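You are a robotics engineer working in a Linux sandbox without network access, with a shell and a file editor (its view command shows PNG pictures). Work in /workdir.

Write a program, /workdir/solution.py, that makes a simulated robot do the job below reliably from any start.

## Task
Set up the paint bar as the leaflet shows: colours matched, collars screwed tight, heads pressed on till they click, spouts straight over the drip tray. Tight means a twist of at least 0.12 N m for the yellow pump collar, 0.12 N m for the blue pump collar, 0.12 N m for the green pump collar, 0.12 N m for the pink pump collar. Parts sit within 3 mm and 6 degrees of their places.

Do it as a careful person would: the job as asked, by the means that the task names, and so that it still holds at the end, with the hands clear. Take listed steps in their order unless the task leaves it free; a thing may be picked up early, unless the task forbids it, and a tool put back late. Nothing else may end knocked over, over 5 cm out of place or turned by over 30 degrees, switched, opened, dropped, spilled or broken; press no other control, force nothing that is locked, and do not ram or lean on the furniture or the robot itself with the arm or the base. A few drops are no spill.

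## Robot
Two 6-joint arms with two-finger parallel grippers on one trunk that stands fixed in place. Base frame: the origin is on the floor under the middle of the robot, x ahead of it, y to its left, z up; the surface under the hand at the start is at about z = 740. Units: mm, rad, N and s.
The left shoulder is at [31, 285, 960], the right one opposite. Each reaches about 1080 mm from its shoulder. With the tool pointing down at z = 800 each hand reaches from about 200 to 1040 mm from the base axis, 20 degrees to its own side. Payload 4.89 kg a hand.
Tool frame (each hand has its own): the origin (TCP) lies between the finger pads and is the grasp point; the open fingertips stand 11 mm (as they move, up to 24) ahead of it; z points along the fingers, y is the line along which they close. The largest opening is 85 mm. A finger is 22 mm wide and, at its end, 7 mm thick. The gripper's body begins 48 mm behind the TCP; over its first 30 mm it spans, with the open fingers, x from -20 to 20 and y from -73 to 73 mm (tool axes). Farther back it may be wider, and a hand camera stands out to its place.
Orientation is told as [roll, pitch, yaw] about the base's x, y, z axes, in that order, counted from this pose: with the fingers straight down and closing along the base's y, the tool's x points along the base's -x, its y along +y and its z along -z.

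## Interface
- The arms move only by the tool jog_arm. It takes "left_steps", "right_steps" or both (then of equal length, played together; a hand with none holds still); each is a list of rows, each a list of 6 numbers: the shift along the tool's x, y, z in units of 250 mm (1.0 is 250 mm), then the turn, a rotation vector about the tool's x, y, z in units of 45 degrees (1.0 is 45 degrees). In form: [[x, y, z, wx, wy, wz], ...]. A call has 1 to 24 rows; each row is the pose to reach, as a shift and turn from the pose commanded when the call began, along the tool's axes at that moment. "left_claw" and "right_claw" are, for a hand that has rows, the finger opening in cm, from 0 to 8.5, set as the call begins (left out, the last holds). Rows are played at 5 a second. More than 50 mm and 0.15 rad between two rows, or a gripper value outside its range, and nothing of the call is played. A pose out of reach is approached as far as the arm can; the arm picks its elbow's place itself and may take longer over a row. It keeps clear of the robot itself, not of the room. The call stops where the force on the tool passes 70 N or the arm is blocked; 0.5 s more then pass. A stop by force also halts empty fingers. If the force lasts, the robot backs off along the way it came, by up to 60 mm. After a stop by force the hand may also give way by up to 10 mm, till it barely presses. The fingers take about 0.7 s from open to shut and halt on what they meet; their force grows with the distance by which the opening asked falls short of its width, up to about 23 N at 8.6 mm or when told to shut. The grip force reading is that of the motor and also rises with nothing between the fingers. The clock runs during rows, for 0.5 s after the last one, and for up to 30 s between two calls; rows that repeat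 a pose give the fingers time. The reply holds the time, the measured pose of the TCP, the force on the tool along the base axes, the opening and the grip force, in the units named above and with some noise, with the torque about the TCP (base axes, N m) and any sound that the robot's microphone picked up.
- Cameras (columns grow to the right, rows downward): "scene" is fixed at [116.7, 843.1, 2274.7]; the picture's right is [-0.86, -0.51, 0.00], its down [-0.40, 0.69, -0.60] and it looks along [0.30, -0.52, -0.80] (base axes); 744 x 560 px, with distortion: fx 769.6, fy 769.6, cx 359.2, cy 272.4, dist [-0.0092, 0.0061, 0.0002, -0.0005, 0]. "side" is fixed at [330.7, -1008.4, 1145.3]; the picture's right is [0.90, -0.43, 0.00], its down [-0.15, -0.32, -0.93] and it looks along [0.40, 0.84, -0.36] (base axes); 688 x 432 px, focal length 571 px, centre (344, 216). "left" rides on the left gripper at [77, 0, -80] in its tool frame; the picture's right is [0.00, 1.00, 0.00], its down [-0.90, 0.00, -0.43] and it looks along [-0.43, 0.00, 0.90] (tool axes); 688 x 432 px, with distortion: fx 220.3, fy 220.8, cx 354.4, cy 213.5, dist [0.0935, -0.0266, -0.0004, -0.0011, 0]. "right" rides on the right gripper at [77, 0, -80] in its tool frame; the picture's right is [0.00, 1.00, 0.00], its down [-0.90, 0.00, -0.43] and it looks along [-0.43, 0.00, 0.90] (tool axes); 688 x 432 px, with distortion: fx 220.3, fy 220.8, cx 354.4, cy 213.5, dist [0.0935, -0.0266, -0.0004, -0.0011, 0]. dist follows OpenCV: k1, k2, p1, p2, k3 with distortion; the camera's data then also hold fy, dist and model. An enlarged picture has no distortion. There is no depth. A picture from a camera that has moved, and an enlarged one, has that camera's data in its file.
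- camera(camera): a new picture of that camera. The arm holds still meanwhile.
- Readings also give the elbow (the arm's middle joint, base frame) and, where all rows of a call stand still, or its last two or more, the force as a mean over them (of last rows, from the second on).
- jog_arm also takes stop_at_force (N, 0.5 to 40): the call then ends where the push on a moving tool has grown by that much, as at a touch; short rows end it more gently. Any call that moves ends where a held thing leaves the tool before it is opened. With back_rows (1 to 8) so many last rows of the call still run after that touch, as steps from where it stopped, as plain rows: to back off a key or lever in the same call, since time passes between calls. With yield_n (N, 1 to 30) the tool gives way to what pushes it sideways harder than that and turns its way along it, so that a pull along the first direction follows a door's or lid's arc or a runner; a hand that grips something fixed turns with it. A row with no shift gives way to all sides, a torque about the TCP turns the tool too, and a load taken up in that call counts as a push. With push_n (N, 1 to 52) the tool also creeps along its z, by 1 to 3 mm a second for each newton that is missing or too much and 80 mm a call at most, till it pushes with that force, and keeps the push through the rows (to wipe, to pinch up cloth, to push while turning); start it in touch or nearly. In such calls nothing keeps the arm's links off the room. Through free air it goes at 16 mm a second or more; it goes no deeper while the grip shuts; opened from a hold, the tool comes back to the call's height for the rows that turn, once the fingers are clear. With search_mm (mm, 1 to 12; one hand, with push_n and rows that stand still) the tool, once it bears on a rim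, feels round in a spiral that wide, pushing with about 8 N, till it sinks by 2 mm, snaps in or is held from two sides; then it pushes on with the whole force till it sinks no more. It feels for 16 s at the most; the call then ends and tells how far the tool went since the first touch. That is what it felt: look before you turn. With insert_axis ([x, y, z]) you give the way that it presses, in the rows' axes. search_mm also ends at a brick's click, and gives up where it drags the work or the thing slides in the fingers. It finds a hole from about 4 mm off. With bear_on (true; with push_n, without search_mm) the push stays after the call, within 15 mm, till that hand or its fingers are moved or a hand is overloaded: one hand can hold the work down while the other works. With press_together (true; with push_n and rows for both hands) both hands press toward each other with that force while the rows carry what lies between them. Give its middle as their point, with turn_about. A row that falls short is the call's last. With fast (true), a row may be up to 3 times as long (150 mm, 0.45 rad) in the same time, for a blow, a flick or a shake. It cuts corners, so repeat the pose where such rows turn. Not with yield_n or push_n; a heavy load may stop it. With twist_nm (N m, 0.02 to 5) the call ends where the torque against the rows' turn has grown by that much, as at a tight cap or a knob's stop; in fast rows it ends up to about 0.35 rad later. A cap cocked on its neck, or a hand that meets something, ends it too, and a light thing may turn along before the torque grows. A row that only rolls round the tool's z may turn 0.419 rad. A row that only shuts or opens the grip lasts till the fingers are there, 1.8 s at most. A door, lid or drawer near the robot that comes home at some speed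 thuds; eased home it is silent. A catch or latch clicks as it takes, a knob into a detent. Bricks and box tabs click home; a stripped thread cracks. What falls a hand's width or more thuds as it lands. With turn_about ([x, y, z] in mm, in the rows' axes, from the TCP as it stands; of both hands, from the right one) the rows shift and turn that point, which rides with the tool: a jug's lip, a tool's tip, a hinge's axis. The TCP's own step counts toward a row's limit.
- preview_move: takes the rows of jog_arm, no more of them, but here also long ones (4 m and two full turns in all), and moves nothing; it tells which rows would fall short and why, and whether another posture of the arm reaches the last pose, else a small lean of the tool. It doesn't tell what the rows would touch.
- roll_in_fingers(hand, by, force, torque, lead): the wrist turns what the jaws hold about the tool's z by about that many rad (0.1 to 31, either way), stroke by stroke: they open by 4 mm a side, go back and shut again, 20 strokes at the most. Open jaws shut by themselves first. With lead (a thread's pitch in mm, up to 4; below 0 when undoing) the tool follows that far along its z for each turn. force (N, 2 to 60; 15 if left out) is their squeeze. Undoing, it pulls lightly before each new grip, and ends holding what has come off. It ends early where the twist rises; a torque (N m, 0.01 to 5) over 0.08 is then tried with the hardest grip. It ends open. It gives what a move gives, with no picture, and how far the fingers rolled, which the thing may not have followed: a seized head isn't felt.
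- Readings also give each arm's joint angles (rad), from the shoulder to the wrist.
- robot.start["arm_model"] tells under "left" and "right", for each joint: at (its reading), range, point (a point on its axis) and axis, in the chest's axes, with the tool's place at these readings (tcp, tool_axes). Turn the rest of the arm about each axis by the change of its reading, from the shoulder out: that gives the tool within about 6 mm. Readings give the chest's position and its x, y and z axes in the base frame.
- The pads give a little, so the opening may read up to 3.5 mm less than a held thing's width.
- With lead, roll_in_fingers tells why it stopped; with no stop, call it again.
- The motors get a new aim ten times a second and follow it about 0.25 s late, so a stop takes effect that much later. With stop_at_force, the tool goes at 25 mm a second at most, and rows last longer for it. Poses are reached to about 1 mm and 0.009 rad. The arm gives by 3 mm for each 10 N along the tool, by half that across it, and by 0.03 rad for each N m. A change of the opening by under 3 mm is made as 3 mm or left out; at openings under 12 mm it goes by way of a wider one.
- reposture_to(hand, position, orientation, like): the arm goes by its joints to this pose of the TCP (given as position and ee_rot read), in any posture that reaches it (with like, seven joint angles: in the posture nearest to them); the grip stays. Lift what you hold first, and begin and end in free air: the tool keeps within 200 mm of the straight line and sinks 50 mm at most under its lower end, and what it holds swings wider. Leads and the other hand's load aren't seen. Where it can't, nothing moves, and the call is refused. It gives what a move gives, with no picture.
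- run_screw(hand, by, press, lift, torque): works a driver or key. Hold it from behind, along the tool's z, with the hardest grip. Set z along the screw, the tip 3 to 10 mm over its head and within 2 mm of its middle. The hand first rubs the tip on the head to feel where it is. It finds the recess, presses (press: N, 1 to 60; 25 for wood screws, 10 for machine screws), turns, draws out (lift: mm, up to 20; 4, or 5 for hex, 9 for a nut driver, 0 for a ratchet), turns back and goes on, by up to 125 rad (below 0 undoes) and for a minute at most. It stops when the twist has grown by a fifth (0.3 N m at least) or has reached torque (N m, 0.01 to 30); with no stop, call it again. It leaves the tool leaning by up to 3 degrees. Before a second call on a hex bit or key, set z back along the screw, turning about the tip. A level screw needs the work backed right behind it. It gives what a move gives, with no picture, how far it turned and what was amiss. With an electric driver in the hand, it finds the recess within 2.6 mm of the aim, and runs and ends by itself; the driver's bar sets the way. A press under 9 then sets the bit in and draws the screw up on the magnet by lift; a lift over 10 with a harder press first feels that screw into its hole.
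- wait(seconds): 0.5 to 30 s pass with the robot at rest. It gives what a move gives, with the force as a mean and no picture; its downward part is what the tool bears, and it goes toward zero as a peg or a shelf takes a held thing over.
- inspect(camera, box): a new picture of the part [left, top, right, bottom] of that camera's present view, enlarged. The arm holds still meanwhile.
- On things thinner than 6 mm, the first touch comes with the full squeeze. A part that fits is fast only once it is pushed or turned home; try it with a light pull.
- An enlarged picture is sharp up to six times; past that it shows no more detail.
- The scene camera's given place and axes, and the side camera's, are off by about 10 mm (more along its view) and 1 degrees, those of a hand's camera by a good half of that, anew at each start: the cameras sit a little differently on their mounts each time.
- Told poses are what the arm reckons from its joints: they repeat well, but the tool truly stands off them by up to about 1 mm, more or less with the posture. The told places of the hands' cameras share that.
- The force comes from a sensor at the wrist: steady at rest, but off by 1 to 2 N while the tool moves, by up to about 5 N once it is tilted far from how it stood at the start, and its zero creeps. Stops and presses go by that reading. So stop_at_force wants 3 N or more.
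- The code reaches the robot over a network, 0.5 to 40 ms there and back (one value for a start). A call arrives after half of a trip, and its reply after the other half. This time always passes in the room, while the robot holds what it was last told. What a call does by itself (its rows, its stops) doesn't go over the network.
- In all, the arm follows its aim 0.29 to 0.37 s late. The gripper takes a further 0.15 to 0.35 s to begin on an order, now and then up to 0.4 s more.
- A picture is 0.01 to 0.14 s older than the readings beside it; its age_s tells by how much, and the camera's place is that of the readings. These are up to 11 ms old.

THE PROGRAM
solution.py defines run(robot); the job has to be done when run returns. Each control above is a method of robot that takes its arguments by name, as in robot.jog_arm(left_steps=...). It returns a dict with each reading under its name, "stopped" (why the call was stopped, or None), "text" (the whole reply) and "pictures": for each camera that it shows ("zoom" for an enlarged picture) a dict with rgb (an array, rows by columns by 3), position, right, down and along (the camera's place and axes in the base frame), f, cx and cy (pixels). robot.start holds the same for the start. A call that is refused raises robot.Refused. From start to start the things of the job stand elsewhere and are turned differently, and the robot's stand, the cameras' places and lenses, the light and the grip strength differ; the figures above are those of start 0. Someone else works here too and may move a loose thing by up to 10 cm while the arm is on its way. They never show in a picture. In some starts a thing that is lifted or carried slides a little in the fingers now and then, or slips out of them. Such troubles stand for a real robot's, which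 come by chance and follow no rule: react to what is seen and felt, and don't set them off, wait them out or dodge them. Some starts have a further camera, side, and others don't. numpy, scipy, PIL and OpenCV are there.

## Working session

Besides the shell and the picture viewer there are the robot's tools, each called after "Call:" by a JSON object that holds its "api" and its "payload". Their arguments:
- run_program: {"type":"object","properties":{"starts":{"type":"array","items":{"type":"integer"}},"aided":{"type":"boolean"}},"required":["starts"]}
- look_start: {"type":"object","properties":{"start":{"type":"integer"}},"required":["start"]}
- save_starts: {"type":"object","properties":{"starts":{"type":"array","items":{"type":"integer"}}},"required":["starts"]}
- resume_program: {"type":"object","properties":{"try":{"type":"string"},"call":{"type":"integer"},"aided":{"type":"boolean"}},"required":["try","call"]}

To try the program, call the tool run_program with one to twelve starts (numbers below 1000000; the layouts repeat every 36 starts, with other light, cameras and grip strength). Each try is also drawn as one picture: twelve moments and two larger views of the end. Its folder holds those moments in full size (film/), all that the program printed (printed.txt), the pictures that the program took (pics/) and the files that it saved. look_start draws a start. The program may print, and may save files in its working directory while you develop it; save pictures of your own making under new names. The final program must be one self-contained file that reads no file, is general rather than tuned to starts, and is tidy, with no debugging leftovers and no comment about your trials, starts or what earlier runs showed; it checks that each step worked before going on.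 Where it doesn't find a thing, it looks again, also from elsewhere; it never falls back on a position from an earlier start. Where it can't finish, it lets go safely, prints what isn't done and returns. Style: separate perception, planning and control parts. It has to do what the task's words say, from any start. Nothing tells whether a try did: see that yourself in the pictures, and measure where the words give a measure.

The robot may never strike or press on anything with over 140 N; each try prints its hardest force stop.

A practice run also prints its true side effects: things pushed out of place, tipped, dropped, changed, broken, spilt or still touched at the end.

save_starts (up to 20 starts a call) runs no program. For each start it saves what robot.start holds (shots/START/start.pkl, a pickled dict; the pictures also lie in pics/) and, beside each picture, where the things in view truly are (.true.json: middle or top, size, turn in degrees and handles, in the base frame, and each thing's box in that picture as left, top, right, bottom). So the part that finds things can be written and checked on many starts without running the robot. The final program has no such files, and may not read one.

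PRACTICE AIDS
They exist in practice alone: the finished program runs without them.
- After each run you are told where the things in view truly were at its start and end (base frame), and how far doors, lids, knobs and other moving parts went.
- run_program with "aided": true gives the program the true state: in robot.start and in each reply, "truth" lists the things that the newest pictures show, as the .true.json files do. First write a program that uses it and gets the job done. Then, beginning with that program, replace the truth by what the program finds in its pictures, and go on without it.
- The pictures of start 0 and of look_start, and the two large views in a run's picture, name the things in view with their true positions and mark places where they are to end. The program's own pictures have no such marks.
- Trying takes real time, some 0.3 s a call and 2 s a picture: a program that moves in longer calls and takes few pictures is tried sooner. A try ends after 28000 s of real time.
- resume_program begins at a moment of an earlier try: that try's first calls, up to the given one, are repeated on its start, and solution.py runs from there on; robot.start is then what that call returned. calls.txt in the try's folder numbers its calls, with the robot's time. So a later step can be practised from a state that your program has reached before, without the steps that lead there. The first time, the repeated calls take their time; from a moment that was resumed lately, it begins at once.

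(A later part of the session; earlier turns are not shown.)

```bash
cd /workdir; cat src/10_models.py src/40_control.py
```

```text
"""Sets up the paint bar: bottles, pump collars, drip tray and pump heads, in the leaflet's order.

Parts of this file: shapes, perception, planning, control, and the job that uses them.
Lengths are in mm. A pose is a 4 x 4 matrix, in the base frame unless something else is said.
"""
from collections import namedtuple
from functools import lru_cache, partial
from itertools import islice, product

import cv2
import numpy as np
from numpy.linalg import inv, norm
from scipy.ndimage import gaussian_filter1d
from scipy.optimize import linear_sum_assignment
from scipy.spatial.transform import Rotation

TABLE = 740.0
COLOURS = ("yellow", "blue", "green", "pink")


class Trouble(Exception):
    """A step did not go as it should."""


# ======================================================================================
# Shapes: poses, convex pieces, and the things and the gripper built from them
# ======================================================================================

EYE = np.eye(4)
UP = np.array([0.0, 0.0, 1.0])
DOWNWARD = np.diag([-1.0, 1.0, -1.0, 1.0])


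def frame(position=(0, 0, 0), rotvec=(0, 0, 0)):
    """Pose, or stack of poses, from position and rotation vector."""
    position, rotvec = np.broadcast_arrays(np.asarray(position, float), np.asarray(rotvec, float))
    pose = np.tile(EYE, position.shape[:-1] + (1, 1))
    turned = Rotation.from_rotvec(rotvec.reshape(-1, 3).copy()).as_matrix()
    pose[..., :3, :3] = turned.reshape(position.shape + (3,))
    pose[..., :3, 3] = position
    return pose


def shift(x=0.0, y=0.0, z=0.0):
    return frame(np.stack(np.broadcast_arrays(x, y, z), -1))


def turn(axis, degrees):
    return frame(rotvec=np.radians(degrees)[..., None] * np.eye(3)["xyz".index(axis)])


def twist_of(pose):
    """Position and rotation vector of a pose, as six numbers."""
    return np.r_[pose[:3, 3], Rotation.from_matrix(pose[:3, :3]).as_rotvec()]


def carry(pose, points):
    return points @ pose[..., :3, :3].swapaxes(-1, -2) + pose[..., None, :3, 3]


def unit(vectors):
    return vectors / np.maximum(norm(vectors, axis=-1, keepdims=True), 1e-9)


def angle_between(first, second):
    return np.degrees(np.arccos(np.clip((unit(first) * unit(second)).sum(-1), -1, 1)))


def batches(items, size):
    return [items[first:first + size] for first in range(0, len(items), size)]


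def along(start, end):
    """Pose at start whose z axis points at end and whose x axis stays nearest to x."""
    direction = unit(np.subtract(end, start, dtype=float))
    axis = np.cross(UP, direction) if abs(direction[2]) < 0.9999 else np.array([1.0, 0, 0])
    return frame(start, unit(axis) * np.radians(angle_between(UP, direction)))


def outline(half_x, half_y, radius, z, x=0.0, y=0.0):
    """Points round a level rectangle with rounded corners."""
    arc = np.linspace(0, np.pi / 2, 13 if radius else 1)
    quarters = [np.c_[x + sx * (half_x - radius) + radius * np.cos(arc + k * np.pi / 2),
                      y + sy * (half_y - radius) + radius * np.sin(arc + k * np.pi / 2),
                      np.full(len(arc), z)]
                for k, (sx, sy) in enumerate(((1, 1), (-1, 1), (-1, -1), (1, -1)))]
    return np.concatenate(quarters)


def lathe(*profile):
    return np.concatenate([outline(radius, radius, radius, z) for radius, z in profile])


def block(xs, ys, zs):
    return np.array(list(product(xs, ys, zs)), float)


FACETS = np.array([(np.cos(a), np.sin(a), 0) for a in np.arange(16) * np.pi / 8]
                  + [(0, 0, 1), (0, 0, -1)])


class Piece:
    """Convex solid: its corners, the planes that bound it and points spread over its skin."""

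    def __init__(self, corners, look=None, place=EYE, spacing=5.0):
        reach = (corners @ FACETS.T).max(0)
        normals = FACETS @ place[:3, :3].T
        self.look = look
        self.corners = carry(place, corners)
        self.planes = np.c_[normals, -reach - normals @ place[:3, 3]]
        low, high = corners.min(0), corners.max(0)
        grid = block(*[np.linspace(a, b, int(np.ceil((b - a) / spacing)) + 1)
                       for a, b in zip(low, high)])
        grid = grid[((grid == low) | (grid == high)).any(1)]
        axis = np.c_[np.tile((low + high)[:2] / 2, (len(grid), 1)), grid[:, 2]]
        excess = ((grid - axis) @ FACETS[:16].T / (reach[:16] - axis @ FACETS[:16].T)).max(1)
        self.skin = carry(place, axis + (grid - axis) / np.maximum(excess, 1)[:, None])


def bar(start, end, half_x, half_y, radius=0.0, look=None, spacing=5.0):
    length = norm(np.subtract(end, start))
    corners = np.r_[outline(half_x, half_y, radius, 0), outline(half_x, half_y, radius, length)]
    return Piece(corners, look, along(start, end), spacing)


class Shape:
    """Solid pieces, with the outlines and level rims that show in a picture; rims at z = 0 face down."""

    def __init__(self, solids, outlines=None, rims=()):
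        self.solids = solids
        self.outlines = solids if outlines is None else outlines
        self.rims = rims
        self.planes = np.array([piece.planes for piece in solids])
        self.skin = np.concatenate([piece.skin for piece in solids])
        self.low, self.high = self.skin.min(0), self.skin.max(0)
        self.box = block(*zip(self.low, self.high))


POCKET_X, POCKET_YS, POCKET_FLOOR = 32.0, (-117.0, -39.0, 39.0, 117.0), 8.0
RECESS_X, RECESS_FLOOR = -36.1, 8.7
COLLAR_SEAT, THREAD_START, THREAD_LEAD = 95.0, 102.0, 3.0
HEAD_SEAT, HEAD_HEIGHT, STEM_TOP = 18.5, 20.5, 30.0

STAND = Shape(
    [Piece(block(xs, ys, zs), spacing=20) for xs, ys, zs in (
        ((-70, 70), (-165, 165), (0, POCKET_FLOOR)),
        ((-70, -60.2), (-165, 165), (0, 16)), ((-12, -2), (-165, 165), (0, 16)),
        ((-70, -2), (-165, -143.3), (0, 16)), ((-70, -2), (143.3, 165), (0, 16)),
        ((-2, 8.4), (-165, 165), (0, 36)), ((55.6, 70), (-165, 165), (0, 36)),
        *(((-2, 70), (max(y - 15.4, -165), min(y + 15.4, 165)), (0, 36)) for y in range(-156, 157, 78)))],
    outlines=[Piece(block((-2, 70), (-165, 165), (0, 36)), "wood"),
              Piece(block((-70, -2), (-165, 165), (0, 16)), "wood")],
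    rims=[outline(23.6, 23.6, 0, 36, POCKET_X, y) for y in POCKET_YS]
    + [outline(24.1, 143.3, 0, 16, RECESS_X)])
LABELS = [[block((59, 70), (y - 18, y + 18), (36,)), block((-2,), (y - 18, y + 18), (18, 34)),
           block((-70,), (y - 18, y + 18), (1, 15))] for y in POCKET_YS]
HOLDER = Shape(
    [Piece(block((-36, 36), (-125, 125), (0, 8)), "dark", spacing=12),
     Piece(block((-24, 24), (-125, 125), (72, 80)), "dark", spacing=12),
     Piece(block((-24, 24), (-122, -113.5), (8, 72)), "dark", spacing=12),
     Piece(block((-24, 24), (113.5, 122), (8, 72)), "dark", spacing=12)])
LEAFLET_FACE = bar((-95, 0, 1), (29, 0, 264), 2, 210, look="white", spacing=30)
LEAFLET = Shape([LEAFLET_FACE, Piece(block((-20, 97), (-190, 190), (0, 150)), spacing=60)],
                [LEAFLET_FACE])
BOTTLE = Shape(
    [Piece(np.concatenate([outline(19 + 4 * np.cos(a), 19 + 4 * np.cos(a), 4 * np.cos(a), z)
                           for a in (0, 0.5, 1.0, 1.5)
                           for z in (4 - 4 * np.sin(a), 80 + 4 * np.sin(a))]), "paint", spacing=8),
     Piece(lathe((12, 84), (12, 97.5), (10.9, 99)))],
    rims=[lathe((7.8, 99))])
PUMP = Shape(
    [Piece(lathe((16.5, -10), (16.5, 8.8), (15.3, 10)), "paint"),
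     Piece(lathe((2, -80), (2.8, -79.2), (2.8, -18)), spacing=4),
     Piece(lathe((4.5, 10), (4.5, 29), (3.5, STEM_TOP))),
     Piece(lathe((3.3, -18), (6.5, -15), (6.5, -10)))],
    rims=[lathe((15.4, 10)), lathe((4.5, 10)), lathe((3.5, STEM_TOP))])
HEAD = Shape(
    [Piece(lathe((12, 0), (12.7, 16), (12.7, 18), (11.5, HEAD_HEIGHT)), "paint"),
     bar((11, 0, 15), (56, 0, 14), 3.4, 3.4, 3.4, "paint"),
     bar((56, 0, 4.6), (54, 0, 15), 3.1, 3.1, 3.1, "paint")],
    rims=[lathe((11.5, HEAD_HEIGHT)), lathe((12, 0)), lathe((4.7, 0))])
TRAY = Shape(
    [Piece(block(xs, ys, zs), spacing=10) for xs, ys, zs in (
        ((-23, -21), (-140, 140), (0, 20)), ((21, 23), (-140, 140), (0, 20)),
        ((-21, 21), (-142, -140), (0, 20)), ((-21, 21), (140, 142), (0, 20)),
        ((-21, 21), (-140, 140), (0, 2)))],
    outlines=[], rims=[outline(22, 141.4, 4, 20)])
# The wall behind the leaflet and what stands on the neighbouring tables, seen from the stand.
ROOM = Shape([Piece(block(xs, ys, (0, top)), spacing=2000) for xs, ys, top in (
    ((420, 600), (-900, 900), 1500), ((-200, 420), (740, 900), 280), ((-200, 420), (-900, -760), 280))], [])
SHAPES = {"stand": STAND, "holder": HOLDER, "leaflet": LEAFLET, "bottle": BOTTLE,
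          "pump": PUMP, "head": HEAD, "tray": TRAY, "room": ROOM}


def tip_ahead(gap):
    """How far the fingertips stand ahead of the TCP at this opening."""
    return np.sqrt(57.15 ** 2 - (gap / 2 - 5) ** 2) - 32.5


@lru_cache(maxsize=None)
def gripper(gap):
    """The gripper in its tool frame; its outlines are the pieces that its own camera sees."""
    half, tip, seen = gap / 2, tip_ahead(gap), []
    for s in (1, -1):
        knuckle = (0, s * (54 + gap * 0.11), -80 - gap * 0.1)
        seen += [Piece(block((-11, 11), (s * half, s * (half + 7)), (tip - 37.5, tip))),
                 Piece(block((-9, 9), (s * (half + 7), s * (half + 14)), (tip - 44, tip - 6)), spacing=7),
                 bar((0, s * (half + 4), tip - 47), (0, s * (half + 31), tip - 50), 13.5, 8, spacing=10),
                 bar((0, s * (half + 24), tip - 48), knuckle, 13.5, 8, spacing=12),
                 bar((0, s * (half + 7), tip - 42), (0, s * 13, -75), 19.5, 6, spacing=13)]
    seen.append(Piece(block((-18, 18), (-30, 30), (-85, -60)), spacing=30))
    unseen = [Piece(block((-20, 20), (-24, 24), (-80, -48)), spacing=14),
              Piece(lathe((39, -80), (39, -150)), spacing=16),
              Piece(block((60, 100), (-16, 16), (-112, -72)), spacing=11),
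              Piece(block((38, 60), (-8, 8), (-122, -95)), spacing=16),
              Piece(block((-52, -28), (-16, 16), (-118, -80)), spacing=13)]
    return Shape(seen + unseen, seen)


class Body:
    """A thing of the room, with the pose at which it was last seen or put."""

    def __init__(self, kind, colour=None, pose=None):
        self.kind, self.colour, self.shape = kind, colour, SHAPES[kind]
        self.name = f"{colour} {kind}" if colour else kind
        self.pose = pose
        self.tried_grasps = []

    @property
    def pose(self):
        return self._pose

    @pose.setter
    def pose(self, pose):
        self._pose = pose
        if pose is not None:
            box = carry(pose, self.shape.box).astype(np.float32)
            self.low, self.high = box.min(0), box.max(0)
            self.planes = (self.shape.planes @ inv(pose)).astype(np.float32)

    def look_of(self, piece):
        """The look of one of its pieces, or of its rims if none is given."""
        if piece is None:
            return "shiny" if self.kind == "tray" else None
        return self.colour if piece.look == "paint" else piece.look

    def at(self, pose):
        return Body(self.kind, self.colour, pose)


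def distances(points, bodies, cap):
    """For each set in a stack of point sets, the least distance to the bodies, up to cap."""
    flat = np.ascontiguousarray(points.reshape(-1, 3).T, np.float32)
    least = np.full(flat.shape[1], cap, np.float32)
    low, high = flat.min(1) - cap, flat.max(1) + cap
    for body in bodies:
        if (body.low > high).any() or (body.high < low).any():
            continue
        near = np.flatnonzero(((flat > body.low[:, None] - cap) & (flat < body.high[:, None] + cap)).all(0))
        for batch in batches(near, 10000):
            gaps = body.planes[..., :3] @ flat[:, batch] + body.planes[..., 3:]
            least[batch] = np.minimum(least[batch], gaps.max(1).min(0))
    return least.reshape(len(points), -1).min(1)


# ======================================================================================
# Control: one hand's moves, grip, senses and camera
# ======================================================================================

ROW_UNITS = np.repeat([250.0, np.pi / 4], 3)
ROWS_PER_CALL = 20


class Hand:
    """Plays tool poses as rows, and keeps the pose last commanded and the last readings."""

    def __init__(self, robot, name):
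        self.robot, self.name, self.reply = robot, name, robot.start
        self.arm = Arm(name, robot.start)
        self.camera = Camera(robot.start["pictures"][name])
        self.aim = self.tool
        self.clicked = False

    def reading(self, key):
        return np.array(self.reply[f"{self.name}_{key}"], float)

    @property
    def tool(self):
        turned = Rotation.from_euler("xyz", self.reading("ee_rot"))
        return frame(self.reading("position"), turned.as_rotvec()) @ DOWNWARD

    @property
    def gap(self):
        return float(np.clip(self.reading("finger_gap"), 0, 85))

    @property
    def downward(self):
        """The way down, in the tool's axes."""
        return (-self.aim[2, :3]).tolist()

    def send(self, rows, gap=None, **guards):
        """One call of rows in mm and rad; tells whether it ran to its end.

        Rows count from the commanded pose, which is never told: it is tracked here, and drawn
        toward the measured pose, which scatters round it."""
        if gap is not None:
            guards[f"{self.name}_claw"] = float(np.clip(gap, 0, 85)) / 10
        try:
            self.reply = self.robot.jog_arm(**{f"{self.name}_steps": (rows / ROW_UNITS).tolist()}, **guards)
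        except self.robot.Refused as refusal:
            raise Trouble(f"a move was refused: {refusal}") from refusal
        self.clicked |= any(line.startswith("heard") and ("snap" in line or "click" in line)
                            for line in self.reply["text"].splitlines())
        self.aim = self.aim @ frame(rows[-1, :3], rows[-1, 3:])
        astray = twist_of(inv(self.aim) @ self.tool)
        lost = self.reply["stopped"] or "push_n" in guards or norm(astray[:3]) > 3 or norm(astray[3:]) > 0.03
        self.aim = self.tool if lost else self.aim @ frame(astray[:3] / 2, astray[3:] / 3)
        return not self.reply["stopped"]

    def play(self, tools, gap=None, **guards):
        """Goes through the tool poses; tells whether nothing stopped the hand."""
        if self.arm.headroom(tools).min() < min(self.arm.headroom(self.aim), 0) - 6:
            raise Trouble(f"the {self.name} wrist would come down on the table")
        for batch in batches(tools, ROWS_PER_CALL):
            if not self.send(np.array([twist_of(inv(self.aim) @ tool) for tool in batch]), gap, **guards):
                return False
            if not guards and 5 < norm(self.tool[:3, 3] - batch[-1][:3, 3]) < 25:
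                self.send(twist_of(inv(self.aim) @ batch[-1]) * np.array([[0.5], [1]]))
            if not guards and norm(self.tool[:3, 3] - batch[-1][:3, 3]) > 12:
                raise Trouble(f"the {self.name} hand fell short")
        return True

    def go(self, tool, step=25.0, **guards):
        """A short straight move."""
        way = twist_of(inv(self.aim) @ tool)
        count = int(max(norm(way[:3]) / step, norm(way[3:]) / 0.1)) + 1
        shares = np.arange(1, count + 1)[:, None] / count
        return self.play(self.aim @ frame(way[:3] * shares, way[3:] * shares), **guards)

    def lower(self, distance, force, step=4.0):
        """Goes straight down; tells whether something stopped the hand with this force."""
        return not self.go(shift(z=-distance) @ self.aim, step, stop_at_force=force)

    def feel_in(self, force, radius):
        """Feels round for the way down while bearing on a rim."""
        self.send(np.zeros((3, 6)), push_n=force, search_mm=radius, insert_axis=self.downward)

    def sweep(self, centre, degrees, step, lead=0.0, **guards):
        """Turns about the vertical through centre, rising by lead for each anticlockwise turn."""
        angles = np.linspace(0, degrees, min(int(abs(degrees) / step) + 2, 25))[1:]
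        tools = frame(centre) @ shift(z=lead * angles / 360) @ turn("z", angles) @ frame(-centre) @ self.aim
        return self.send(np.c_[(inv(self.aim) @ tools)[:, :3, 3], np.outer(np.radians(angles), self.aim[2, :3])],
                         **guards)

    def twist_about(self, centre):
        """The torque on the tool about the vertical through centre, in N m."""
        lever = (self.tool[:3, 3] - centre) / 1000
        return self.reading("ft_torque")[2] + np.cross(lever, self.reading("ft_force"))[2]

    def grip(self, gap):
        self.send(np.zeros((1, 6)), gap)
        for _ in range(2):
            if gap > 0 and abs(self.gap - gap) > 3.5:
                self.send(np.zeros((2, 6)))

    def holds(self, grasp):
        return max(grasp.width - 4.5, 1.5) < self.gap < grasp.width + 3

    def look(self, points=None):
        """A new view: the whole picture, or the part with these points enlarged."""
        if points is None:
            picture = self.robot.camera(camera=self.name)["pictures"][self.name]
        else:
            box = self.camera.box_round(self.tool, points)
            picture = self.robot.inspect(camera=self.name, box=box)["pictures"]["zoom"]
        return View(self.camera, picture, self.tool, self.gap)

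    def first_view(self):
        return View(self.camera, self.robot.start["pictures"][self.name], self.tool, self.gap)
```

```bash
cd /workdir; sed -n 1,385p src/20_perception.py
```

```text
# ======================================================================================
# Perception: pictures, a coarse search by colour, and a fine fit of outlines to edges
# ======================================================================================

LOOKS = (None, "shiny", "table", "white", "wood", "dark") + COLOURS
HUES = {"yellow": (39, 64, 0.56), "blue": (200, 245, 0.33), "green": (80, 160, 0.27),
        "pink": (-45, 11, 0.2), "wood": (20, 48, 0.24)}
TOLD_MOUNT = frame((77, 0, -80)) @ turn("y", -25.49) @ turn("z", 90)


class Camera:
    """What has been learnt about one hand's camera: its colour cast and its true mounting."""

    def __init__(self, picture):
        self.lens = {key: picture.get(key) for key in ("f", "fy", "cx", "cy", "dist")}
        self.size = picture["rgb"].shape[1::-1]
        self.correction = EYE
        pixels = picture["rgb"].reshape(-1, 3)[::7].astype(float)
        top = pixels.max(1)
        grey = np.median(pixels[(np.ptp(pixels, axis=1) < 0.3 * top) & (top > 60) & (top < 200)], 0)
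        self.gains = (grey.mean() / grey).astype(np.float32)

    def box_round(self, tool, points):
        """The part of the picture, in its proportions, in which these points show."""
        local = carry(inv(tool @ TOLD_MOUNT @ self.correction), points)
        flat = np.clip(local[:, :2] / np.maximum(local[:, 2:], 20), -1.6, 1.6)
        k1, k2 = (0, 0) if self.lens["dist"] is None else self.lens["dist"][:2]
        square = np.minimum((flat ** 2).sum(1, keepdims=True), 2.5)
        pixels = flat * (1 + k1 * square + k2 * square ** 2) * self.lens["f"]
        pixels = np.clip(pixels + (self.lens["cx"], self.lens["cy"]), 0, self.size)
        size = np.array(self.size) * np.clip((np.ptp(pixels, axis=0) / self.size).max(), 0.2, 1)
        corner = np.clip((pixels.min(0) + pixels.max(0) - size) / 2, 0, self.size - size)
        return [int(v) for v in np.r_[corner, corner + size]]


class View:
    """One picture of a hand's camera, without distortion, with its pixels sorted by look."""

    def __init__(self, camera, picture, tool, gap):
        self.camera, self.tool, self.fingers = camera, tool, gripper(round(gap))
        self.f = picture["f"]
        self.matrix = np.array([[self.f, 0, picture["cx"]], [0, self.f, picture["cy"]], [0, 0, 1]])
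        rgb = picture["rgb"]
        if picture.get("dist") is not None:
            lens = self.matrix.copy()
            lens[1, 1] = picture["fy"]
            rgb = cv2.undistort(rgb, lens, np.array(picture["dist"]), None, self.matrix)
        left, _, right = np.linalg.svd(np.c_[picture["right"], picture["down"], picture["along"]])
        self.told = frame(picture["position"])
        self.told[:3, :3] = left @ right
        self.rgb = rgb
        self.zoom = self.f / camera.lens["f"]
        self.open = (cv2.erode(rgb.max(2), np.ones((5, 5))) > 0) & ~self.covered(
            [carry(tool, piece.corners) for piece in self.fingers.outlines], 2)
        self.looks = self.sort_pixels()

    @property
    def pose(self):
        return self.told @ self.camera.correction

    def project(self, points):
        """Pixels and depths of points."""
        local = carry(inv(self.pose), points)
        return local @ self.matrix[:2].T / np.maximum(local[..., 2:], 1), local[..., 2]

    def covered(self, clouds, margin):
        """Mask of the pixels within margin of these convex point sets, cut off just before the lens."""
        mask = np.zeros(self.rgb.shape[:2], np.uint8)
        for cloud in clouds:
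            depths = self.project(cloud)[1] - 10
            ahead = depths > 0
            if ahead.any():
                shares = depths[ahead, None] / (depths[ahead, None] - depths[~ahead])
                cuts = cloud[ahead, None] + shares[..., None] * (cloud[~ahead] - cloud[ahead, None])
                pixels = self.project(np.r_[cloud[ahead], cuts.reshape(-1, 3)])[0]
                hull = cv2.convexHull(np.clip(pixels, -20000, 20000).round().astype(np.int32))
                cv2.fillConvexPoly(mask, hull, 1)
        return cv2.dilate(mask, np.ones((2 * int(margin) + 1,) * 2, np.uint8)) > 0

    def sort_pixels(self):
        balanced = cv2.GaussianBlur(self.rgb.astype(np.float32), (0, 0), 0.6) * self.camera.gains / 255
        hue, saturation, value = cv2.split(cv2.cvtColor(balanced, cv2.COLOR_RGB2HSV))
        hue = np.where(hue > 290, hue - 360, hue)
        grey = (saturation < 0.2) & (value > 0.17)
        level = np.median(value[grey & self.open]) if (grey & self.open).mean() > 0.05 else 0.5
        width = 2 * int(7 * self.zoom) + 1
        ground = cv2.morphologyEx(value, cv2.MORPH_OPEN, np.ones((width, width), np.uint8))
        brown = (hue > 5) & (hue < 38) & (saturation > 0.22) & (value > 0.07)
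        masks = {"table": grey & self.open,
                 "white": self.open & (saturation < 0.22) & (value > 0.4) & (value > 0.8 * level)
                 & ((value > 1.3 * ground) | (value > min(1.45 * level, 0.8)))}
        for look in ("wood",) + COLOURS:
            low, high, least = HUES[look]
            masks[look] = (hue > low) & (hue < high) & (saturation > least) & (value > 0.12)
        masks["pink"] &= value > 0.62 * level
        masks["dark"] = brown & (value < 0.9 * level) & (hue < 29) & ~masks["pink"]
        looks = np.zeros(value.shape, np.uint8)
        for look, mask in masks.items():
            looks[mask] = LOOKS.index(look)
        return looks

    def evidence(self, look, known):
        """Per pixel: +1 where this look shows and no known thing explains it, less on bare table."""
        clouds = []
        for body in known:
            if body.kind == "stand" and look in COLOURS:
                clouds += [carry(body.pose, patch) for patches in LABELS for patch in patches]
            elif (look == body.colour or body.kind == "leaflet" or look == "shiny" and body.kind != "stand"
                  or look == "white" and body.kind in ("bottle", "pump")
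                  or look == "dark" and body.kind == "stand"):
                clouds += [carry(body.pose, piece.corners) for piece in body.shape.outlines]
        free = ~self.covered(clouds, 2 * self.zoom)
        bare = self.looks == LOOKS.index("table")
        if look == "shiny":
            shade = np.log(cv2.GaussianBlur(self.rgb.min(2).astype(np.float32), (0, 0), 0.7 * self.zoom) + 20)
            kernel = np.ones((2 * int(2.5 * self.zoom) + 1,) * 2, np.uint8)
            ridge = cv2.morphologyEx(shade, cv2.MORPH_TOPHAT, kernel) * (self.looks <= LOOKS.index("white"))
            ridge = cv2.dilate(ridge * self.open, np.ones((2 * int(self.zoom) + 1,) * 2, np.uint8))
            return ((np.clip(ridge / 0.12, 0, 1.3) - 0.3) * (free & self.open)).astype(np.float32)
        shows = (self.looks == LOOKS.index(look)) & free
        return shows - np.float32(0.5 if look == "white" else 1.5) * bare

    def warp(self, image, origin, step, counts, height):
        """The image as it falls on a grid in the level plane of origin at this height."""
        local = inv(self.pose) @ origin
        mapping = self.matrix @ np.c_[local[:3, :2] * step, local[:3, 3] + local[:3, 2] * height]
        flat = cv2.warpPerspective(image, mapping, counts, flags=cv2.INTER_LINEAR | cv2.WARP_INVERSE_MAP)
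        depth = mapping[2, 0] * np.arange(counts[0]) + mapping[2, 1] * np.arange(counts[1])[:, None]
        return flat * (depth > 20 - mapping[2, 2])


def ring(radius, z, count=8):
    angles = np.arange(count) * 2 * np.pi / count
    return np.c_[radius * np.cos(angles), radius * np.sin(angles), np.full(count, z)]


def fence(half_x, half_y, z, count):
    ys, xs = np.linspace(-half_y, half_y, count), np.linspace(-half_x, half_x, 5)[1:-1]
    return np.r_[block((half_x, -half_x), ys, (z,)), block(xs, (half_y, -half_y), (z,))]


# Points of each thing, in groups of (look, weight, points). The very first point is its anchor;
# a group of negative weight lies just outside the thing.
MARKS = {
    "stand": [("wood", 1, np.r_[[(-6, 0, 12)], fence(66, 161, 4, 7), block((2, 66), (-161, 0, 161), (32,))]),
              ("wood", -0.4, fence(86, 181, 4, 7))],
    "holder": [("dark", 1, np.r_[[(0, 0, 76)], fence(20, 121, 76, 7), fence(32, 121, 4, 7)]),
               ("dark", -0.4, fence(44, 141, 76, 7))],
    "leaflet": [("white", 1, np.r_[[(-88, 0, 16)], block((-88,), np.linspace(-202, 202, 12), (16,)),
                                   block((-59,), (-202, 202), (80,)), block((-29,), (-202, 202), (144,))]),
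                ("white", -0.4, np.r_[block((-112,), np.linspace(-200, 200, 7), (0,)),
                                      block((-88,), (-226, 226), (16,)), block((-59,), (-226, 226), (80,))])],
    "bottle": [("paint", 1, np.r_[[(0, 0, 12)], block((-20, 20), (-20, 20), (4, 28, 56, 80)), ring(20, 4, 4)]),
               ("white", 0.15, ring(9, 96, 4))],
    "pump": [("paint", 1, np.r_[[(0, 0, 0)], ring(14, -7), ring(14, 7)]),
             ("white", 0.8, block((0,), (0,), (-76, -68, -60, -52, -44, -36, -28, 22, 27)))],
    "head": [("paint", 1, np.r_[[(0, 0, 12)], ring(9.5, 4, 6), ring(9.5, 16, 6),
                                block(np.linspace(20, 54, 7), (0,), (14,))])],
    "tray": [("shiny", 1, np.r_[[(22, 0, 20)], fence(22, 141, 20, 12)]), ("shiny", -0.3, fence(36, 154, 0, 12))],
}


def search(body, views, known, origin, half_size, stances, step=4.0, keep=3):
    """The best few poses of body among the stances, slid about in the level plane of origin."""
    looks = [body.colour if look == "paint" else look for look, _, _ in MARKS[body.kind]]
    cells = [np.round(carry(stances, points) / step).astype(int) for _, _, points in MARKS[body.kind]]
    anchors, every = cells[0][:, 0], np.concatenate(cells, 1)
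    pad = np.abs(every - anchors[:, None])[..., :2].max() + 1
    counts = tuple(int(v) for v in 2 * np.array(half_size) // step + 2 * pad)
    corner = origin @ shift(*(-step * (np.array(counts) // 2)))
    levels = np.unique(every[..., 2])
    volumes = {}
    for look in set(looks):
        images = [view.evidence(look, known) for view in views]
        volumes[look] = np.array([sum(view.warp(image, corner, step, counts, level * step)
                                      for view, image in zip(views, images)) for level in levels])
    offsets = [(np.searchsorted(levels, group[..., 2]) * counts[1] + group[..., 1] - anchors[:, 1:2])
               * counts[0] + group[..., 0] - anchors[:, :1] for group in cells]
    found = []
    for level in np.unique(anchors[:, 2]):
        inner = volumes[looks[0]][np.searchsorted(levels, level), pad:-pad, pad:-pad]
        best = np.argsort(-inner, axis=None)[:4000]
        rows, columns = np.array(np.unravel_index(best[inner.flat[best] > 0.3], inner.shape)) + pad
        seeds, chosen = rows * counts[0] + columns, np.flatnonzero(anchors[:, 2] == level)
        for batch in batches(chosen, 20000 // len(seeds)) if len(seeds) else ():
            scores = sum(weight * volumes[look].ravel()[seeds[:, None] + offset[batch, None]].mean(-1)
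                         for look, (_, weight, _), offset in zip(looks, MARKS[body.kind], offsets))
            for k, score, i in zip(batch, scores.max(1), scores.argmax(1)):
                found.append((score, (np.array([columns[i], rows[i]]) - anchors[k, :2]) * step, k))
    poses = []
    for score, slide, k in sorted(found, key=lambda entry: -entry[0])[:400]:
        pose = corner @ shift(*slide) @ stances[k]
        if score > 0 and all(mismatch(body, pose, other) > 25 for other in poses):
            poses.append(pose)
            if len(poses) == keep:
                break
    return poses


SYMMETRIES = {"bottle": turn("z", np.arange(0, 360, 90)), "pump": turn("z", np.arange(0, 360, 15)),
              "tray": turn("z", [0, 180]), "holder": turn("z", [0, 180])}


def mismatch(body, first, second):
    """The largest distance between the same corners of body at two poses."""
    twins = carry(second @ SYMMETRIES.get(body.kind, EYE[None]), body.shape.box)
    return norm(twins - carry(first, body.shape.box), axis=-1).max(-1).min()


def most_alike(poses, pose):
    """The one of these poses that is turned least from pose."""
    return poses[np.argmax((poses[:, :3, :3] * pose[:3, :3]).sum((1, 2)))]


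def hidden(eye, points, planes, margin):
    """Which points have one of these convex solids, grown by margin, between them and the eye."""
    near = planes[..., :3] @ eye + planes[..., 3] - margin
    far = np.tensordot(points, planes[..., :3], (1, 2)) + planes[..., 3] - margin
    crossing = near / np.where(near == far, 1e-9, near - far)
    enter = np.where(far <= near, crossing, 0).max(-1)
    leave = np.where(far > near, crossing, 1).min(-1)
    return (np.maximum(enter, 0) < np.minimum(leave, 1)).any(-1)


Trace = namedtuple("Trace", "points pixels normals depths looks")


def trace(view, body, others, with_rims):
    """Points of the body's outline that this view should show, with their outward normals."""
    shape, eye = body.shape, carry(inv(body.pose), view.pose[:3, 3])[0]
    parts = [(piece.corners, piece) for piece in shape.outlines]
    parts += [(rim, None) for rim in shape.rims
              if not parts or with_rims and (eye[2] > rim[0, 2] + 20 if rim[0, 2] else eye[2] < -20)]
    points, tangents, looks = [], [], []
    for corners, piece in parts:
        local = carry(inv(along(eye, corners.mean(0))), corners)
        flat = (local[:, :2] / np.maximum(local[:, 2:], 5)).astype(np.float32)
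        hull = cv2.convexHull(flat, returnPoints=False)[:, 0]
        loop, sides = corners[hull], corners[np.roll(hull, -1)] - corners[hull]
        lengths = view.f * norm(flat[np.roll(hull, -1)] - flat[hull], axis=1)
        ends = np.cumsum(lengths)
        pitch = max(3, ends[-1] / 160)
        stations = np.arange(pitch / 2, ends[-1], pitch)
        k = np.searchsorted(ends, stations)
        spots = loop[k] + sides[k] * (1 - (ends[k] - stations) / lengths[k])[:, None]
        own = [other.planes for other in shape.outlines if other is not piece]
        seen = ~hidden(eye, spots, np.array(own), -0.3 if piece is None else 0.3) if own else k >= 0
        points.append(spots[seen])
        tangents.append(unit(sides[k])[seen])
        looks += [LOOKS.index(body.look_of(piece))] * seen.sum()
    points, tangents, looks = np.concatenate(points), np.concatenate(tangents), np.array(looks, int)
    world = carry(body.pose, points)
    pixels, depths = view.project(world)
    ahead = unit(view.project(carry(body.pose, points + 0.1 * tangents))[0] - pixels)
    seen = (depths > 20) & ((pixels > 5) & (pixels < np.array(view.rgb.shape[1::-1]) - 6)).all(1)
    shades = [(view.tool, view.fingers.planes[:len(view.fingers.outlines)], view.fingers)]
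    for pose, planes, solid in shades + [(other.pose, other.shape.planes, other.shape) for other in others]:
        local, source = carry(inv(pose), world[seen]), carry(inv(pose), view.pose[:3, 3])[0]
        near = ~((np.maximum(local, source) < solid.low - 2) | (np.minimum(local, source) > solid.high + 2)).any(1)
        if near.any():
            seen[np.flatnonzero(seen)[near]] = ~hidden(source, local[near], planes, 1.0)
    normals = np.c_[ahead[:, 1], -ahead[:, 0]]
    return Trace(points[seen], pixels[seen], normals[seen], depths[seen], looks[seen])


def find_edges(view, line, radius):
    """How far out along each normal the picture has an edge, in pixels, and what that edge is worth.

    An edge at which the expected look ends is worth 1, any other less, and no edge nothing."""
    reach = np.maximum(radius * view.f / line.depths, 1.5)
    steps = np.arange(-np.ceil(reach.max()) - 4, np.ceil(reach.max()) + 4.1, 0.5)
    spots = (line.pixels[:, None] + line.normals[:, None] * steps[:, None]).astype(np.float32)
    sideways = (line.normals[:, None, ::-1] * (1, -1)).astype(np.float32)
    profile = sum(cv2.remap(view.rgb, spots + k * sideways, None, cv2.INTER_LINEAR, None,
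                            cv2.BORDER_REPLICATE).astype(np.float32) for k in (-1, 0, 1)) / 3
    slope = 2 * norm(gaussian_filter1d(profile, 1.6, axis=1, order=1), axis=2)
    shiny = line.looks == LOOKS.index("shiny")
    width = max(1.6, 1.4 * view.f / line.depths.mean())
    slope[shiny] = -2 * width ** 2 * gaussian_filter1d(profile[shiny].mean(2), width, axis=1, order=2)
    alike = cv2.remap(view.looks, spots, None, cv2.INTER_NEAREST) == line.looks[:, None]
    inside = np.any([np.roll(alike, k, 1) for k in (2, 4, 6)], 0)
    outside = np.any([np.roll(~alike, -k, 1) for k in (2, 4, 6)], 0)
    worth = np.where((inside & outside) | (shiny | (line.looks == 0))[:, None], 1, 0.5 * (radius <= 3))
    worth *= (slope >= np.roll(slope, 1, 1)) & (slope > np.roll(slope, -1, 1)) & (slope > 2.5)
    worth *= np.abs(steps) <= reach[:, None]
    k = np.argmax(worth * np.sqrt(np.abs(slope)) * np.exp(-0.5 * (steps / reach[:, None]) ** 2), 1)
    rows = np.arange(len(k))
    before, peak, after = slope[rows, k - 1], slope[rows, k], slope[rows, k + 1]
    bend = np.minimum(before - 2 * peak + after, -1e-6)
    return steps[k] + np.clip(0.25 * (before - after) / bend, -0.5, 0.5), worth[rows, k]


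def traces(bodies, views, scenery, with_rims):
    """Yields view, body and trace for each of the bodies that shows in each of the views."""
    names = [body.name for body in bodies]
    present = bodies + [other for other in scenery if other.name not in names]
    for view, body in product(views, bodies):
        line = trace(view, body, [other for other in present if other is not body], with_rims)
        if len(line.points):
            yield view, body, line


# Spreads: how far a thing may be from where it is thought to be, as three shifts and three turns.
RESTING = (8, 8, 0.3, 0.002, 0.002, 0.15)
LYING = (5, 5, 1, 0.1, 0.1, 0.1)
UNSETTLED = (6, 6, 3, 0.15, 0.15, 0.15)
UNMOVED = (0.6, 0.6, 0.3, 0.002, 0.002, 0.004)
JUST_PUT = (2, 2, 3, 0.04, 0.04, 0.1)
PUT_LEVEL = (2, 2, 3, 0.01, 0.01, 0.02)
IN_RECESS = (1.5, 1.5, 0.3, 0.002, 0.002, 0.005)
SWIVELLED = (0.8, 0.8, 0.8, 0.01, 0.01, 0.2)
GRIPPED = (1.5, 0.6, 1.5, 0.01, 0.02, 0.01)
SLIPPED = (4, 0.8, 4, 0.015, 0.15, 0.015)
MOUNTING = (4, 4, 7, 0.012, 0.012, 0.012)
ROLLED = (4, 0.8, 4, 0.08, 0.15, 0.08)
EDGE_SCATTER = 0.8
# A spout is hard to see against a bottle of its own colour, so it is tried in several directions.
SWIVELS = turn("z", [0, -6, 6, -12, 12, -19, 19])
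# Search radii of the rounds of a fit.
COARSE, NEAR, FINE = (5, 3, 2, 1.2), (2, 1.2, 0.7), (5, 3, 1.6, 0.9, 0.6)


def fit(bodies, spread, views, scenery, radii=COARSE, axes=EYE, camera=None):
    """Moves the bodies as one, and the camera's mounting if one is given, till outlines lie on edges."""
    prior = bodies[0].pose
    stiffness = np.zeros((12, 12))
    stiffness[:6, :6] = np.kron(np.eye(2), axes[:3, :3].T) / np.array(spread)[:, None]
    stiffness[6:, 6:] = np.diag(1 / np.array(MOUNTING))
    for radius in radii:
        matches = []
        for view, body, line in traces(bodies, views, scenery, radius <= 3):
            offsets, worth = find_edges(view, line, radius)
            trust = worth * min(1, np.sqrt(60 / max(worth.sum(), 1)))
            trust = trust / np.maximum(EDGE_SCATTER * view.f / line.depths, 1)
            matches.append((view, body, line, line.pixels + line.normals * offsets[:, None], trust))
        for _ in range(4):
            centre = bodies[0].pose[:3, 3]
            strayed = np.r_[centre - prior[:3, 3], twist_of(bodies[0].pose @ inv(prior))[3:],
                            twist_of(camera.correction if camera else EYE)]
            rows, errors = [stiffness], [stiffness @ strayed]
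            for view, body, line, targets, trust in matches:
                world, eye = carry(body.pose, line.points), view.pose
                pixels, depths = view.project(world)
                error = ((pixels - targets) * line.normals).sum(1)
                slope = np.c_[line.normals * view.f, -((pixels - view.matrix[:2, 2]) * line.normals).sum(1)]
                slope /= depths[:, None]
                pull = slope @ eye[:3, :3].T
                mounting = -np.c_[slope, np.cross(carry(inv(eye), world), slope)] * (view.camera is camera)
                weight = trust / np.hypot(1, error / np.maximum(0.3 * radius * view.f / depths, 0.5))
                rows.append(np.c_[pull, np.cross(world - centre, pull), mounting] * weight[:, None])
                errors.append(error * weight)
            rows, errors = np.concatenate(rows), np.concatenate(errors)
            move, rotvec, *remount = -np.linalg.solve(rows.T @ rows, rows.T @ errors).reshape(4, 3)
            for body in bodies:
                body.pose = frame(centre + move, rotvec) @ frame(-centre) @ body.pose
            if camera:
                camera.correction = camera.correction @ frame(*remount)


def agreement(bodies, views, scenery):
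    """The share of the bodies' outlines, as far as they should show, that lies on edges."""
    hits, length = 0.0, 0.0
    for view, _, line in traces(bodies, views, scenery, True):
        offsets, worth = find_edges(view, line, 2.5)
        hits += worth[np.abs(offsets) < np.maximum(0.9 * view.f / line.depths, 1.0)].sum()
        length += len(offsets)
    return hits / (length + 10)


def refine(bodies, start, spread, views, scenery, radii, axes=EYE):
    """Fits copies of the bodies, beginning with the first at start; gives the agreement and its pose."""
    trial = [body.at(start @ inv(bodies[0].pose) @ body.pose) for body in bodies]
    fit(trial, spread, views, scenery, radii, axes)
    return agreement(trial, views, scenery), trial[0].pose


def best_of(entries):
    """The entry with the highest first item."""
    return max(entries, key=lambda entry: entry[0])


def spun(poses, start, stop, step):
    """Each of these poses at a range of turns about the vertical."""
```

```bash
cd /workdir; sed -n 385,700p src/20_perception.py
```

```text
    """Each of these poses at a range of turns about the vertical."""
    return (turn("z", np.arange(start, stop, step))[:, None] @ np.array(poses)).reshape(-1, 4, 4)


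def resting(up, height):
    """The pose in which this direction of a thing points up and its origin is this high."""
    return shift(z=height) @ inv(along((0, 0, 0), up))


FALLEN = {"head": [resting((-0.157, side, -0.05), 12.3) for side in (0.985, -0.985)]
          + [resting(-UP, HEAD_HEIGHT)],
          "bottle": list(resting((1, 0, 0), 23) @ SYMMETRIES["bottle"])}
# How each thing may lie on the table: first the usual ways, then those after a fall.
STANCES = {
    "stand": [spun([EYE], -80, 80, 3)],
    "holder": [spun([EYE], 0, 180, 3)],
    "leaflet": [spun([EYE], -45, 45, 3)],
    "tray": [spun([EYE], 0, 360, 1.5), spun([shift(z=z) for z in (8, 16)], 0, 360, 1.5)],
    "bottle": [spun([EYE], 0, 90, 6),
               np.r_[spun([shift(z=z) for z in (8, 16, 36)], 0, 90, 6),
                     spun([shift(z=z) @ turn("y", lean) for z in (23, 35, 47, 59)
                           for lean in (60, 75, 90, 105)], 0, 360, 8)]],
    "pump": [spun([shift(z=z) @ turn("y", 88) for z in (16.5, 24.5)], 0, 360, 4),
             spun([shift(z=z) @ turn("y", lean) for z in range(16, 112, 4) for lean in range(0, 150, 8)
                   if -30 * np.cos(np.radians(lean)) < z > 80 * np.cos(np.radians(lean))], 0, 360, 8)],
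    "head": [spun([EYE], 0, 360, 6),
             spun([shift(z=z) @ stance for z in (0, 8, 16, 36) for stance in [EYE] + FALLEN["head"]], 0, 360, 8)],
}
WORK_AREA = (shift(780, 0, TABLE), (440, 700))
STAND_AREA = (shift(760, 0, TABLE), (320, 320))
SURE = {"stand": 0.45, "holder": 0.4, "leaflet": 0.3, "tray": 0.55, "bottle": 0.5, "pump": 0.45, "head": 0.5}


def misfit(body, others):
    """How far body hangs in the air, or how deep it lies in the table or in another thing."""
    skin = carry(body.pose, body.shape.skin)
    solid = [other for other in others if other.colour is None or other.colour != body.colour]
    touching = min(distances(skin[None], others, 20)[0], skin[:, 2].min() - TABLE)
    return max(touching, -distances(skin[None], solid, 20)[0], TABLE - skin[:, 2].min())


def propped(body, pose, degrees):
    """This pose of a head or a pump, with its thin end raised."""
    hinge = unit(np.cross(pose[:3, :3] @ body.shape.box.mean(0), UP))
    return frame(pose[:3, 3], hinge * np.radians(degrees)) @ frame(-pose[:3, 3]) @ pose


def spread_of(body):
    """How freely a body at its present pose may have shifted and turned."""
    if body.kind == "pump":
        return LYING if body.pose[2, 3] < TABLE + 19 else UNSETTLED
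    return RESTING if body.pose[2, 3] < TABLE + 3 and body.pose[2, 2] > 0.998 else UNSETTLED


# A head has much the same outline when it is turned over.
TURNED_OVER = shift(z=HEAD_HEIGHT) @ turn("x", 180)


def find(body, views, known, hints, origin, half_size):
    """Looks for body at the hinted poses and round origin; gives the best score and pose."""
    known = [other for other in known if other.name != body.name]
    radii = (14, 8, 5, 3) if body.kind == "leaflet" else COARSE

    def rated(start, handicap):
        trial = body.at(start)
        score, trial.pose = refine([trial], start, spread_of(trial), views, known, radii)
        return score - handicap - 0.03 * max(misfit(trial, known) - 2, 0), trial.pose

    tries = [(0.0, None)] + [rated(hint, 0) for hint in hints]
    for unusual, stances in enumerate(STANCES[body.kind]):
        if not unusual or best_of(tries)[0] < (0.82 if hints else SURE[body.kind] + 0.2):
            tries += [rated(pose, 0.05 * unusual) for pose in search(body, views, known, origin, half_size, stances)]
    pose = best_of(tries)[1]
    if pose is not None and body.kind == "head":
        tries.append(rated(pose @ TURNED_OVER, 0.05))
    if pose is not None and body.kind in ("head", "pump") and misfit(body.at(pose), known) > 2:
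        tries += [rated(propped(body, pose, degrees), 0.05) for degrees in (12, 24, 36)]
    return best_of(tries)


CALIBRATED = 0.7


def calibrate(camera, stand, views):
    """Learns the camera's mounting from its views of the stand; gives the agreement.

    The row of pockets also suits a stand that is shifted along it, so several starts are tried."""
    own, tries = [view for view in views if view.camera is camera], []
    for offset in sorted(product((0, -16, 16), (0, -22, 22, -44, 44)), key=norm):
        camera.correction, trial = EYE, stand.at(stand.pose @ shift(*offset))
        fit([trial], RESTING, own, [], (16, 12, 9, 6, 4, 3, 2, 1.5, 1.2), camera=camera)
        tries.append((agreement([trial], own, []), trial.pose, camera.correction))
        if tries[-1][0] > CALIBRATED:
            break
    score, stand.pose, camera.correction = best_of(tries)
    return score


def settled(body, pose):
    """The pose in which a fallen body rests on the table, if there is one near this pose."""
    for stance in FALLEN.get(body.kind, ()):
        spin = pose[:2, :3] @ stance[:2, :3].T
        rest = frame(rotvec=UP * np.arctan2(spin[1, 0] - spin[0, 1], spin.trace())) @ stance
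        rest = shift(*carry(pose - rest, body.shape.box).mean(0)[:2], TABLE) @ rest
        if mismatch(body, pose, rest) < 5.5:
            return rest
    return pose


def levelled(pose):
    """The same pose of a round thing, rolled about its axis till its y axis is level."""
    axis = pose[:3, 2]
    if abs(axis[2]) > 0.99:
        return pose
    across, level = unit(np.cross(UP, axis)), pose.copy()
    level[:3, :3] = np.c_[np.cross(across, axis), across, axis]
    return level


class Scene:
    """Everything that is known about the things on the table."""

    def __init__(self):
        self.stand, self.tray, self.room = Body("stand"), Body("tray"), Body("room")
        self.leaflet, self.holder = Body("leaflet"), Body("holder")
        self.bottles, self.pumps, self.heads = (
            {colour: Body(kind, colour) for colour in COLOURS} for kind in ("bottle", "pump", "head"))
        self.parts = [*self.bottles.values(), *self.pumps.values(), *self.heads.values(), self.tray]
        self.pockets = {}
        self.seated = []

    @property
    def known(self):
        bodies = [self.stand, self.room, self.leaflet, self.holder] + self.parts
        return [body for body in bodies if body.pose is not None]

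    def others(self, body):
        return [other for other in self.known if other is not body]

    def put(self, body, pose):
        """Notes a new pose; what is seated in the stand goes with it."""
        if body is self.stand and body.pose is not None:
            for part in self.seated:
                part.pose = pose @ inv(body.pose) @ part.pose
        pose = levelled(pose) if body.kind == "pump" else settled(body, pose)
        if body.kind in SYMMETRIES and body.pose is not None:
            pose = most_alike(pose @ SYMMETRIES[body.kind], body.pose)
        body.pose = pose

    def read_labels(self, views):
        """Gives each colour the pocket whose label shows it."""
        votes = np.zeros((len(LABELS), len(COLOURS)))
        for view, (k, patches) in product(views, enumerate(LABELS)):
            shown = view.looks[view.covered([carry(self.stand.pose, patches[0])], 0)]
            votes[k] += [(shown == LOOKS.index(colour)).sum() / (len(shown) + 10) for colour in COLOURS]
        self.pockets = {COLOURS[c]: k for k, c in zip(*linear_sum_assignment(-votes))}

    def group(self, body):
        """A body, with what moves when it does."""
        return [body] + (self.seated if body is self.stand else [])

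    def showing(self, body, tool):
        """The share of body that no other thing hides from the camera of a hand at this tool pose."""
        eye, points = (tool @ TOLD_MOUNT)[:3, 3], carry(body.pose, body.shape.skin[::3])
        return 1 - hidden(eye, points, np.concatenate([other.planes for other in self.others(body)]), -1).mean()

    def locate(self, body, views, within=None, least=0.0):
        """Searches for body, everywhere or within a distance of where it was; tells if it is found."""
        area = (shift(*body.pose[:2, 3], TABLE), (within, within)) if within else WORK_AREA
        hints = [] if body.pose is None else [body.pose]
        if hints and body in self.parts and self.base_of(body) in [self.stand] + self.seated:
            heights = {"pump": (0, 7, 13), "head": (0, 7.5), "tray": (0, 4)}.get(body.kind, (0,))
            turns = range(0, 360, 30) if body.kind == "head" else (0,)
            hints += [self.nearest_place(body) @ shift(z=height) @ turn("z", angle)
                      for height, angle in product(heights, turns)]
        if hints and body is self.tray:
            hints += list(body.pose @ shift(y=np.array([-16, -8, 8, 16])))
        scenery = [other for other in self.known if other not in self.group(body)[1:]]
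        score, pose = find(body, views, scenery, hints, *area)
        if score < max(SURE[body.kind], least):
            return False
        self.put(body, pose)
        return True

    def confirm(self, body, view, spread=None):
        """Refines the pose of body from one view; gives the agreement, or 0 if it is not about there."""
        group, on_stem = self.group(body), body.kind == "head" and spread is not None
        if body is self.stand or spread is UNMOVED:
            score, pose = refine(group, body.pose, UNMOVED, [view], self.known, NEAR)
            if score < 0.7 and body is self.stand:
                moved, shifted = refine(group, body.pose, RESTING, [view], self.known, FINE)
                score, pose = (moved, shifted) if moved > max(score + 0.15, 0.55) else (score, pose)
        elif spread is PUT_LEVEL:
            # The tray's bright wall can pass for a raised rim, so its very place is tried as well.
            score, pose = best_of([refine(group, self.nearest_place(body), IN_RECESS, [view], self.known, FINE[1:]),
                                   refine(group, body.pose, spread, [view], self.known, FINE)])
        else:
            starts = body.pose @ SWIVELS if on_stem else [body.pose]
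            score, pose = best_of(refine(group, start, spread or spread_of(body), [view], self.known, FINE)
                                  for start in starts)
        if score < SURE[body.kind] + (0.03 if on_stem else -0.05):
            return 0.0
        self.put(body, pose)
        return score

    def note_turned_over(self, head, view):
        """Notes and tells whether a close view shows the head the other way up than it was thought to lie."""
        def refined(start):
            return refine([head], start, spread_of(head.at(start)), [view], self.known, FINE)

        score, pose = refined(head.pose @ TURNED_OVER)
        turned = score > max(refined(head.pose)[0], refined(pose @ TURNED_OVER)[0]) + 0.04
        if turned:
            self.put(head, pose)
        return turned

    def keeps_its_line(self, tray, view):
        """Whether a close view, in which the ends hardly show, has the tray's long sides where they were."""
        score, pose = refine([tray], tray.pose, spread_of(tray), [view], self.known, FINE)
        moved = twist_of(inv(tray.pose) @ pose)
        return score > 0.45 and abs(moved[0]) < 6 and abs(moved[5]) < 0.05

    def follow(self, body, view):
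        """Checks in one view whether body has stayed or been moved nearby; tells if it is seen."""
        score = self.confirm(body, view)
        if body is self.tray:
            return self.locate(body, [view], 140, score + 0.04) or score > 0
        return score > 0.7 or self.locate(body, [view], 140, score + 0.1) or score > 0

    def follow_moves(self, view, besides):
        """Finds other loose things again that this view should show and does not; tells if any has moved."""
        moved = False
        for body in [self.stand, self.holder] + self.parts:
            if body.pose is None or body in self.seated or body is besides:
                continue
            group, before = self.group(body), body.pose
            shown = sum((line.depths < 400).sum() for _, _, line in traces(group, [view], self.known, False))
            if shown > 40 and agreement(group, [view], self.known) < 0.3 and not self.confirm(body, view):
                self.locate(body, [view], 140, SURE[body.kind] + 0.15)
            moved |= mismatch(body, before, body.pose) > 6
        return moved

    def in_hand(self, body, view, held):
        """The pose of a held body in the tool frame, given the one that it had."""
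        def refined(slip, spread, radii):
            return refine([body], view.tool @ slip @ held, spread, [view], self.known, radii, view.tool)

        score, pose = refined(EYE, GRIPPED, FINE[1:])
        if body.kind == "pump":
            # The collar looks much the same at any tilt, so even a slight gain tells of a slip.
            better, tilted = refined(inv(view.tool) @ pose @ inv(held), SLIPPED, FINE)
            if better > max(score + 0.03, 0.55):
                score, pose = better, tilted
        if score < 0.8:
            pads = held[:3, 3] * (1, 0, 1) if body.kind in ("pump", "head") else UP * 12
            slips = [frame(pads + (x, 0, z)) @ turn("y", angle) @ frame(-pads) for x, z, angle in
                     product((0, -10, 10), range(0, 41 if body.kind == "bottle" else 11, 10), (0, -20, 20))]
            spread = SLIPPED
            if body.kind == "head":
                slips, spread = [slip @ held @ swivel @ inv(held) for slip in slips for swivel in SWIVELS[:5]], ROLLED
            better, slipped = best_of(refined(slip, spread, (8,) + FINE) for slip in slips)
            if better > max(score + 0.1, 0.55):
                score, pose = better, slipped
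        return inv(view.tool) @ pose if score > 0.45 else held

    def base_of(self, part):
        """The body that this part is fitted to."""
        return {"pump": self.bottles, "head": self.pumps}.get(part.kind, {}).get(part.colour, self.stand)

    def places(self, part):
        """The poses, all alike, at which a part belongs."""
        base = self.base_of(part).pose
        if part.kind == "bottle":
            seat = base @ shift(POCKET_X, POCKET_YS[self.pockets[part.colour]], POCKET_FLOOR)
        elif part.kind == "tray":
            seat = base @ shift(RECESS_X, 0, RECESS_FLOOR)
        else:
            seat = frame(carry(base, UP * (COLLAR_SEAT if part.kind == "pump" else HEAD_SEAT))[0])
            seat[:3, :3] = (self.stand.pose @ turn("z", 180))[:3, :3]
        return seat @ SYMMETRIES.get(part.kind, EYE[None])

    def nearest_place(self, part):
        return most_alike(self.places(part), part.pose)

    def misplacement(self, part):
        """How far a part is beside its place and above it, in mm, and how it leans and is turned, in degrees."""
        error = twist_of(inv(self.nearest_place(part)) @ part.pose)
        lean = angle_between(part.pose[:3, 2], UP)
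        return norm(error[:2]), error[2], lean, 0.0 if part.kind == "pump" else np.degrees(abs(error[5]))

    def note_seating(self, part):
        """Notes and tells whether a part stands at its place, so that it need not be carried again."""
        base = self.base_of(part)
        limits = {"pump": (6, 17, 25, 180), "head": (4, 10.5, 15, 180)}.get(part.kind, (2.4, 2.6, 4, 4))
        aside, above, lean, turned = self.misplacement(part)
        errors = np.array([aside, max(above, -above / 2), lean, turned])
        seated = (base is self.stand or base in self.seated) and (errors <= limits).all()
        self.seated = [other for other in self.seated if other is not part] + [part] * bool(seated)
        if seated and part.kind in ("bottle", "tray"):
            part.pose = self.nearest_place(part)
        return seated

    def when_finished(self):
        """The bodies as they will stand once the job is done."""
        future = Scene()
        future.pockets = self.pockets
        for name in ("stand", "room", "leaflet", "holder"):
            getattr(future, name).pose = getattr(self, name).pose
        for part in future.parts:
            part.pose = future.places(part)[0]
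        return future.known
```

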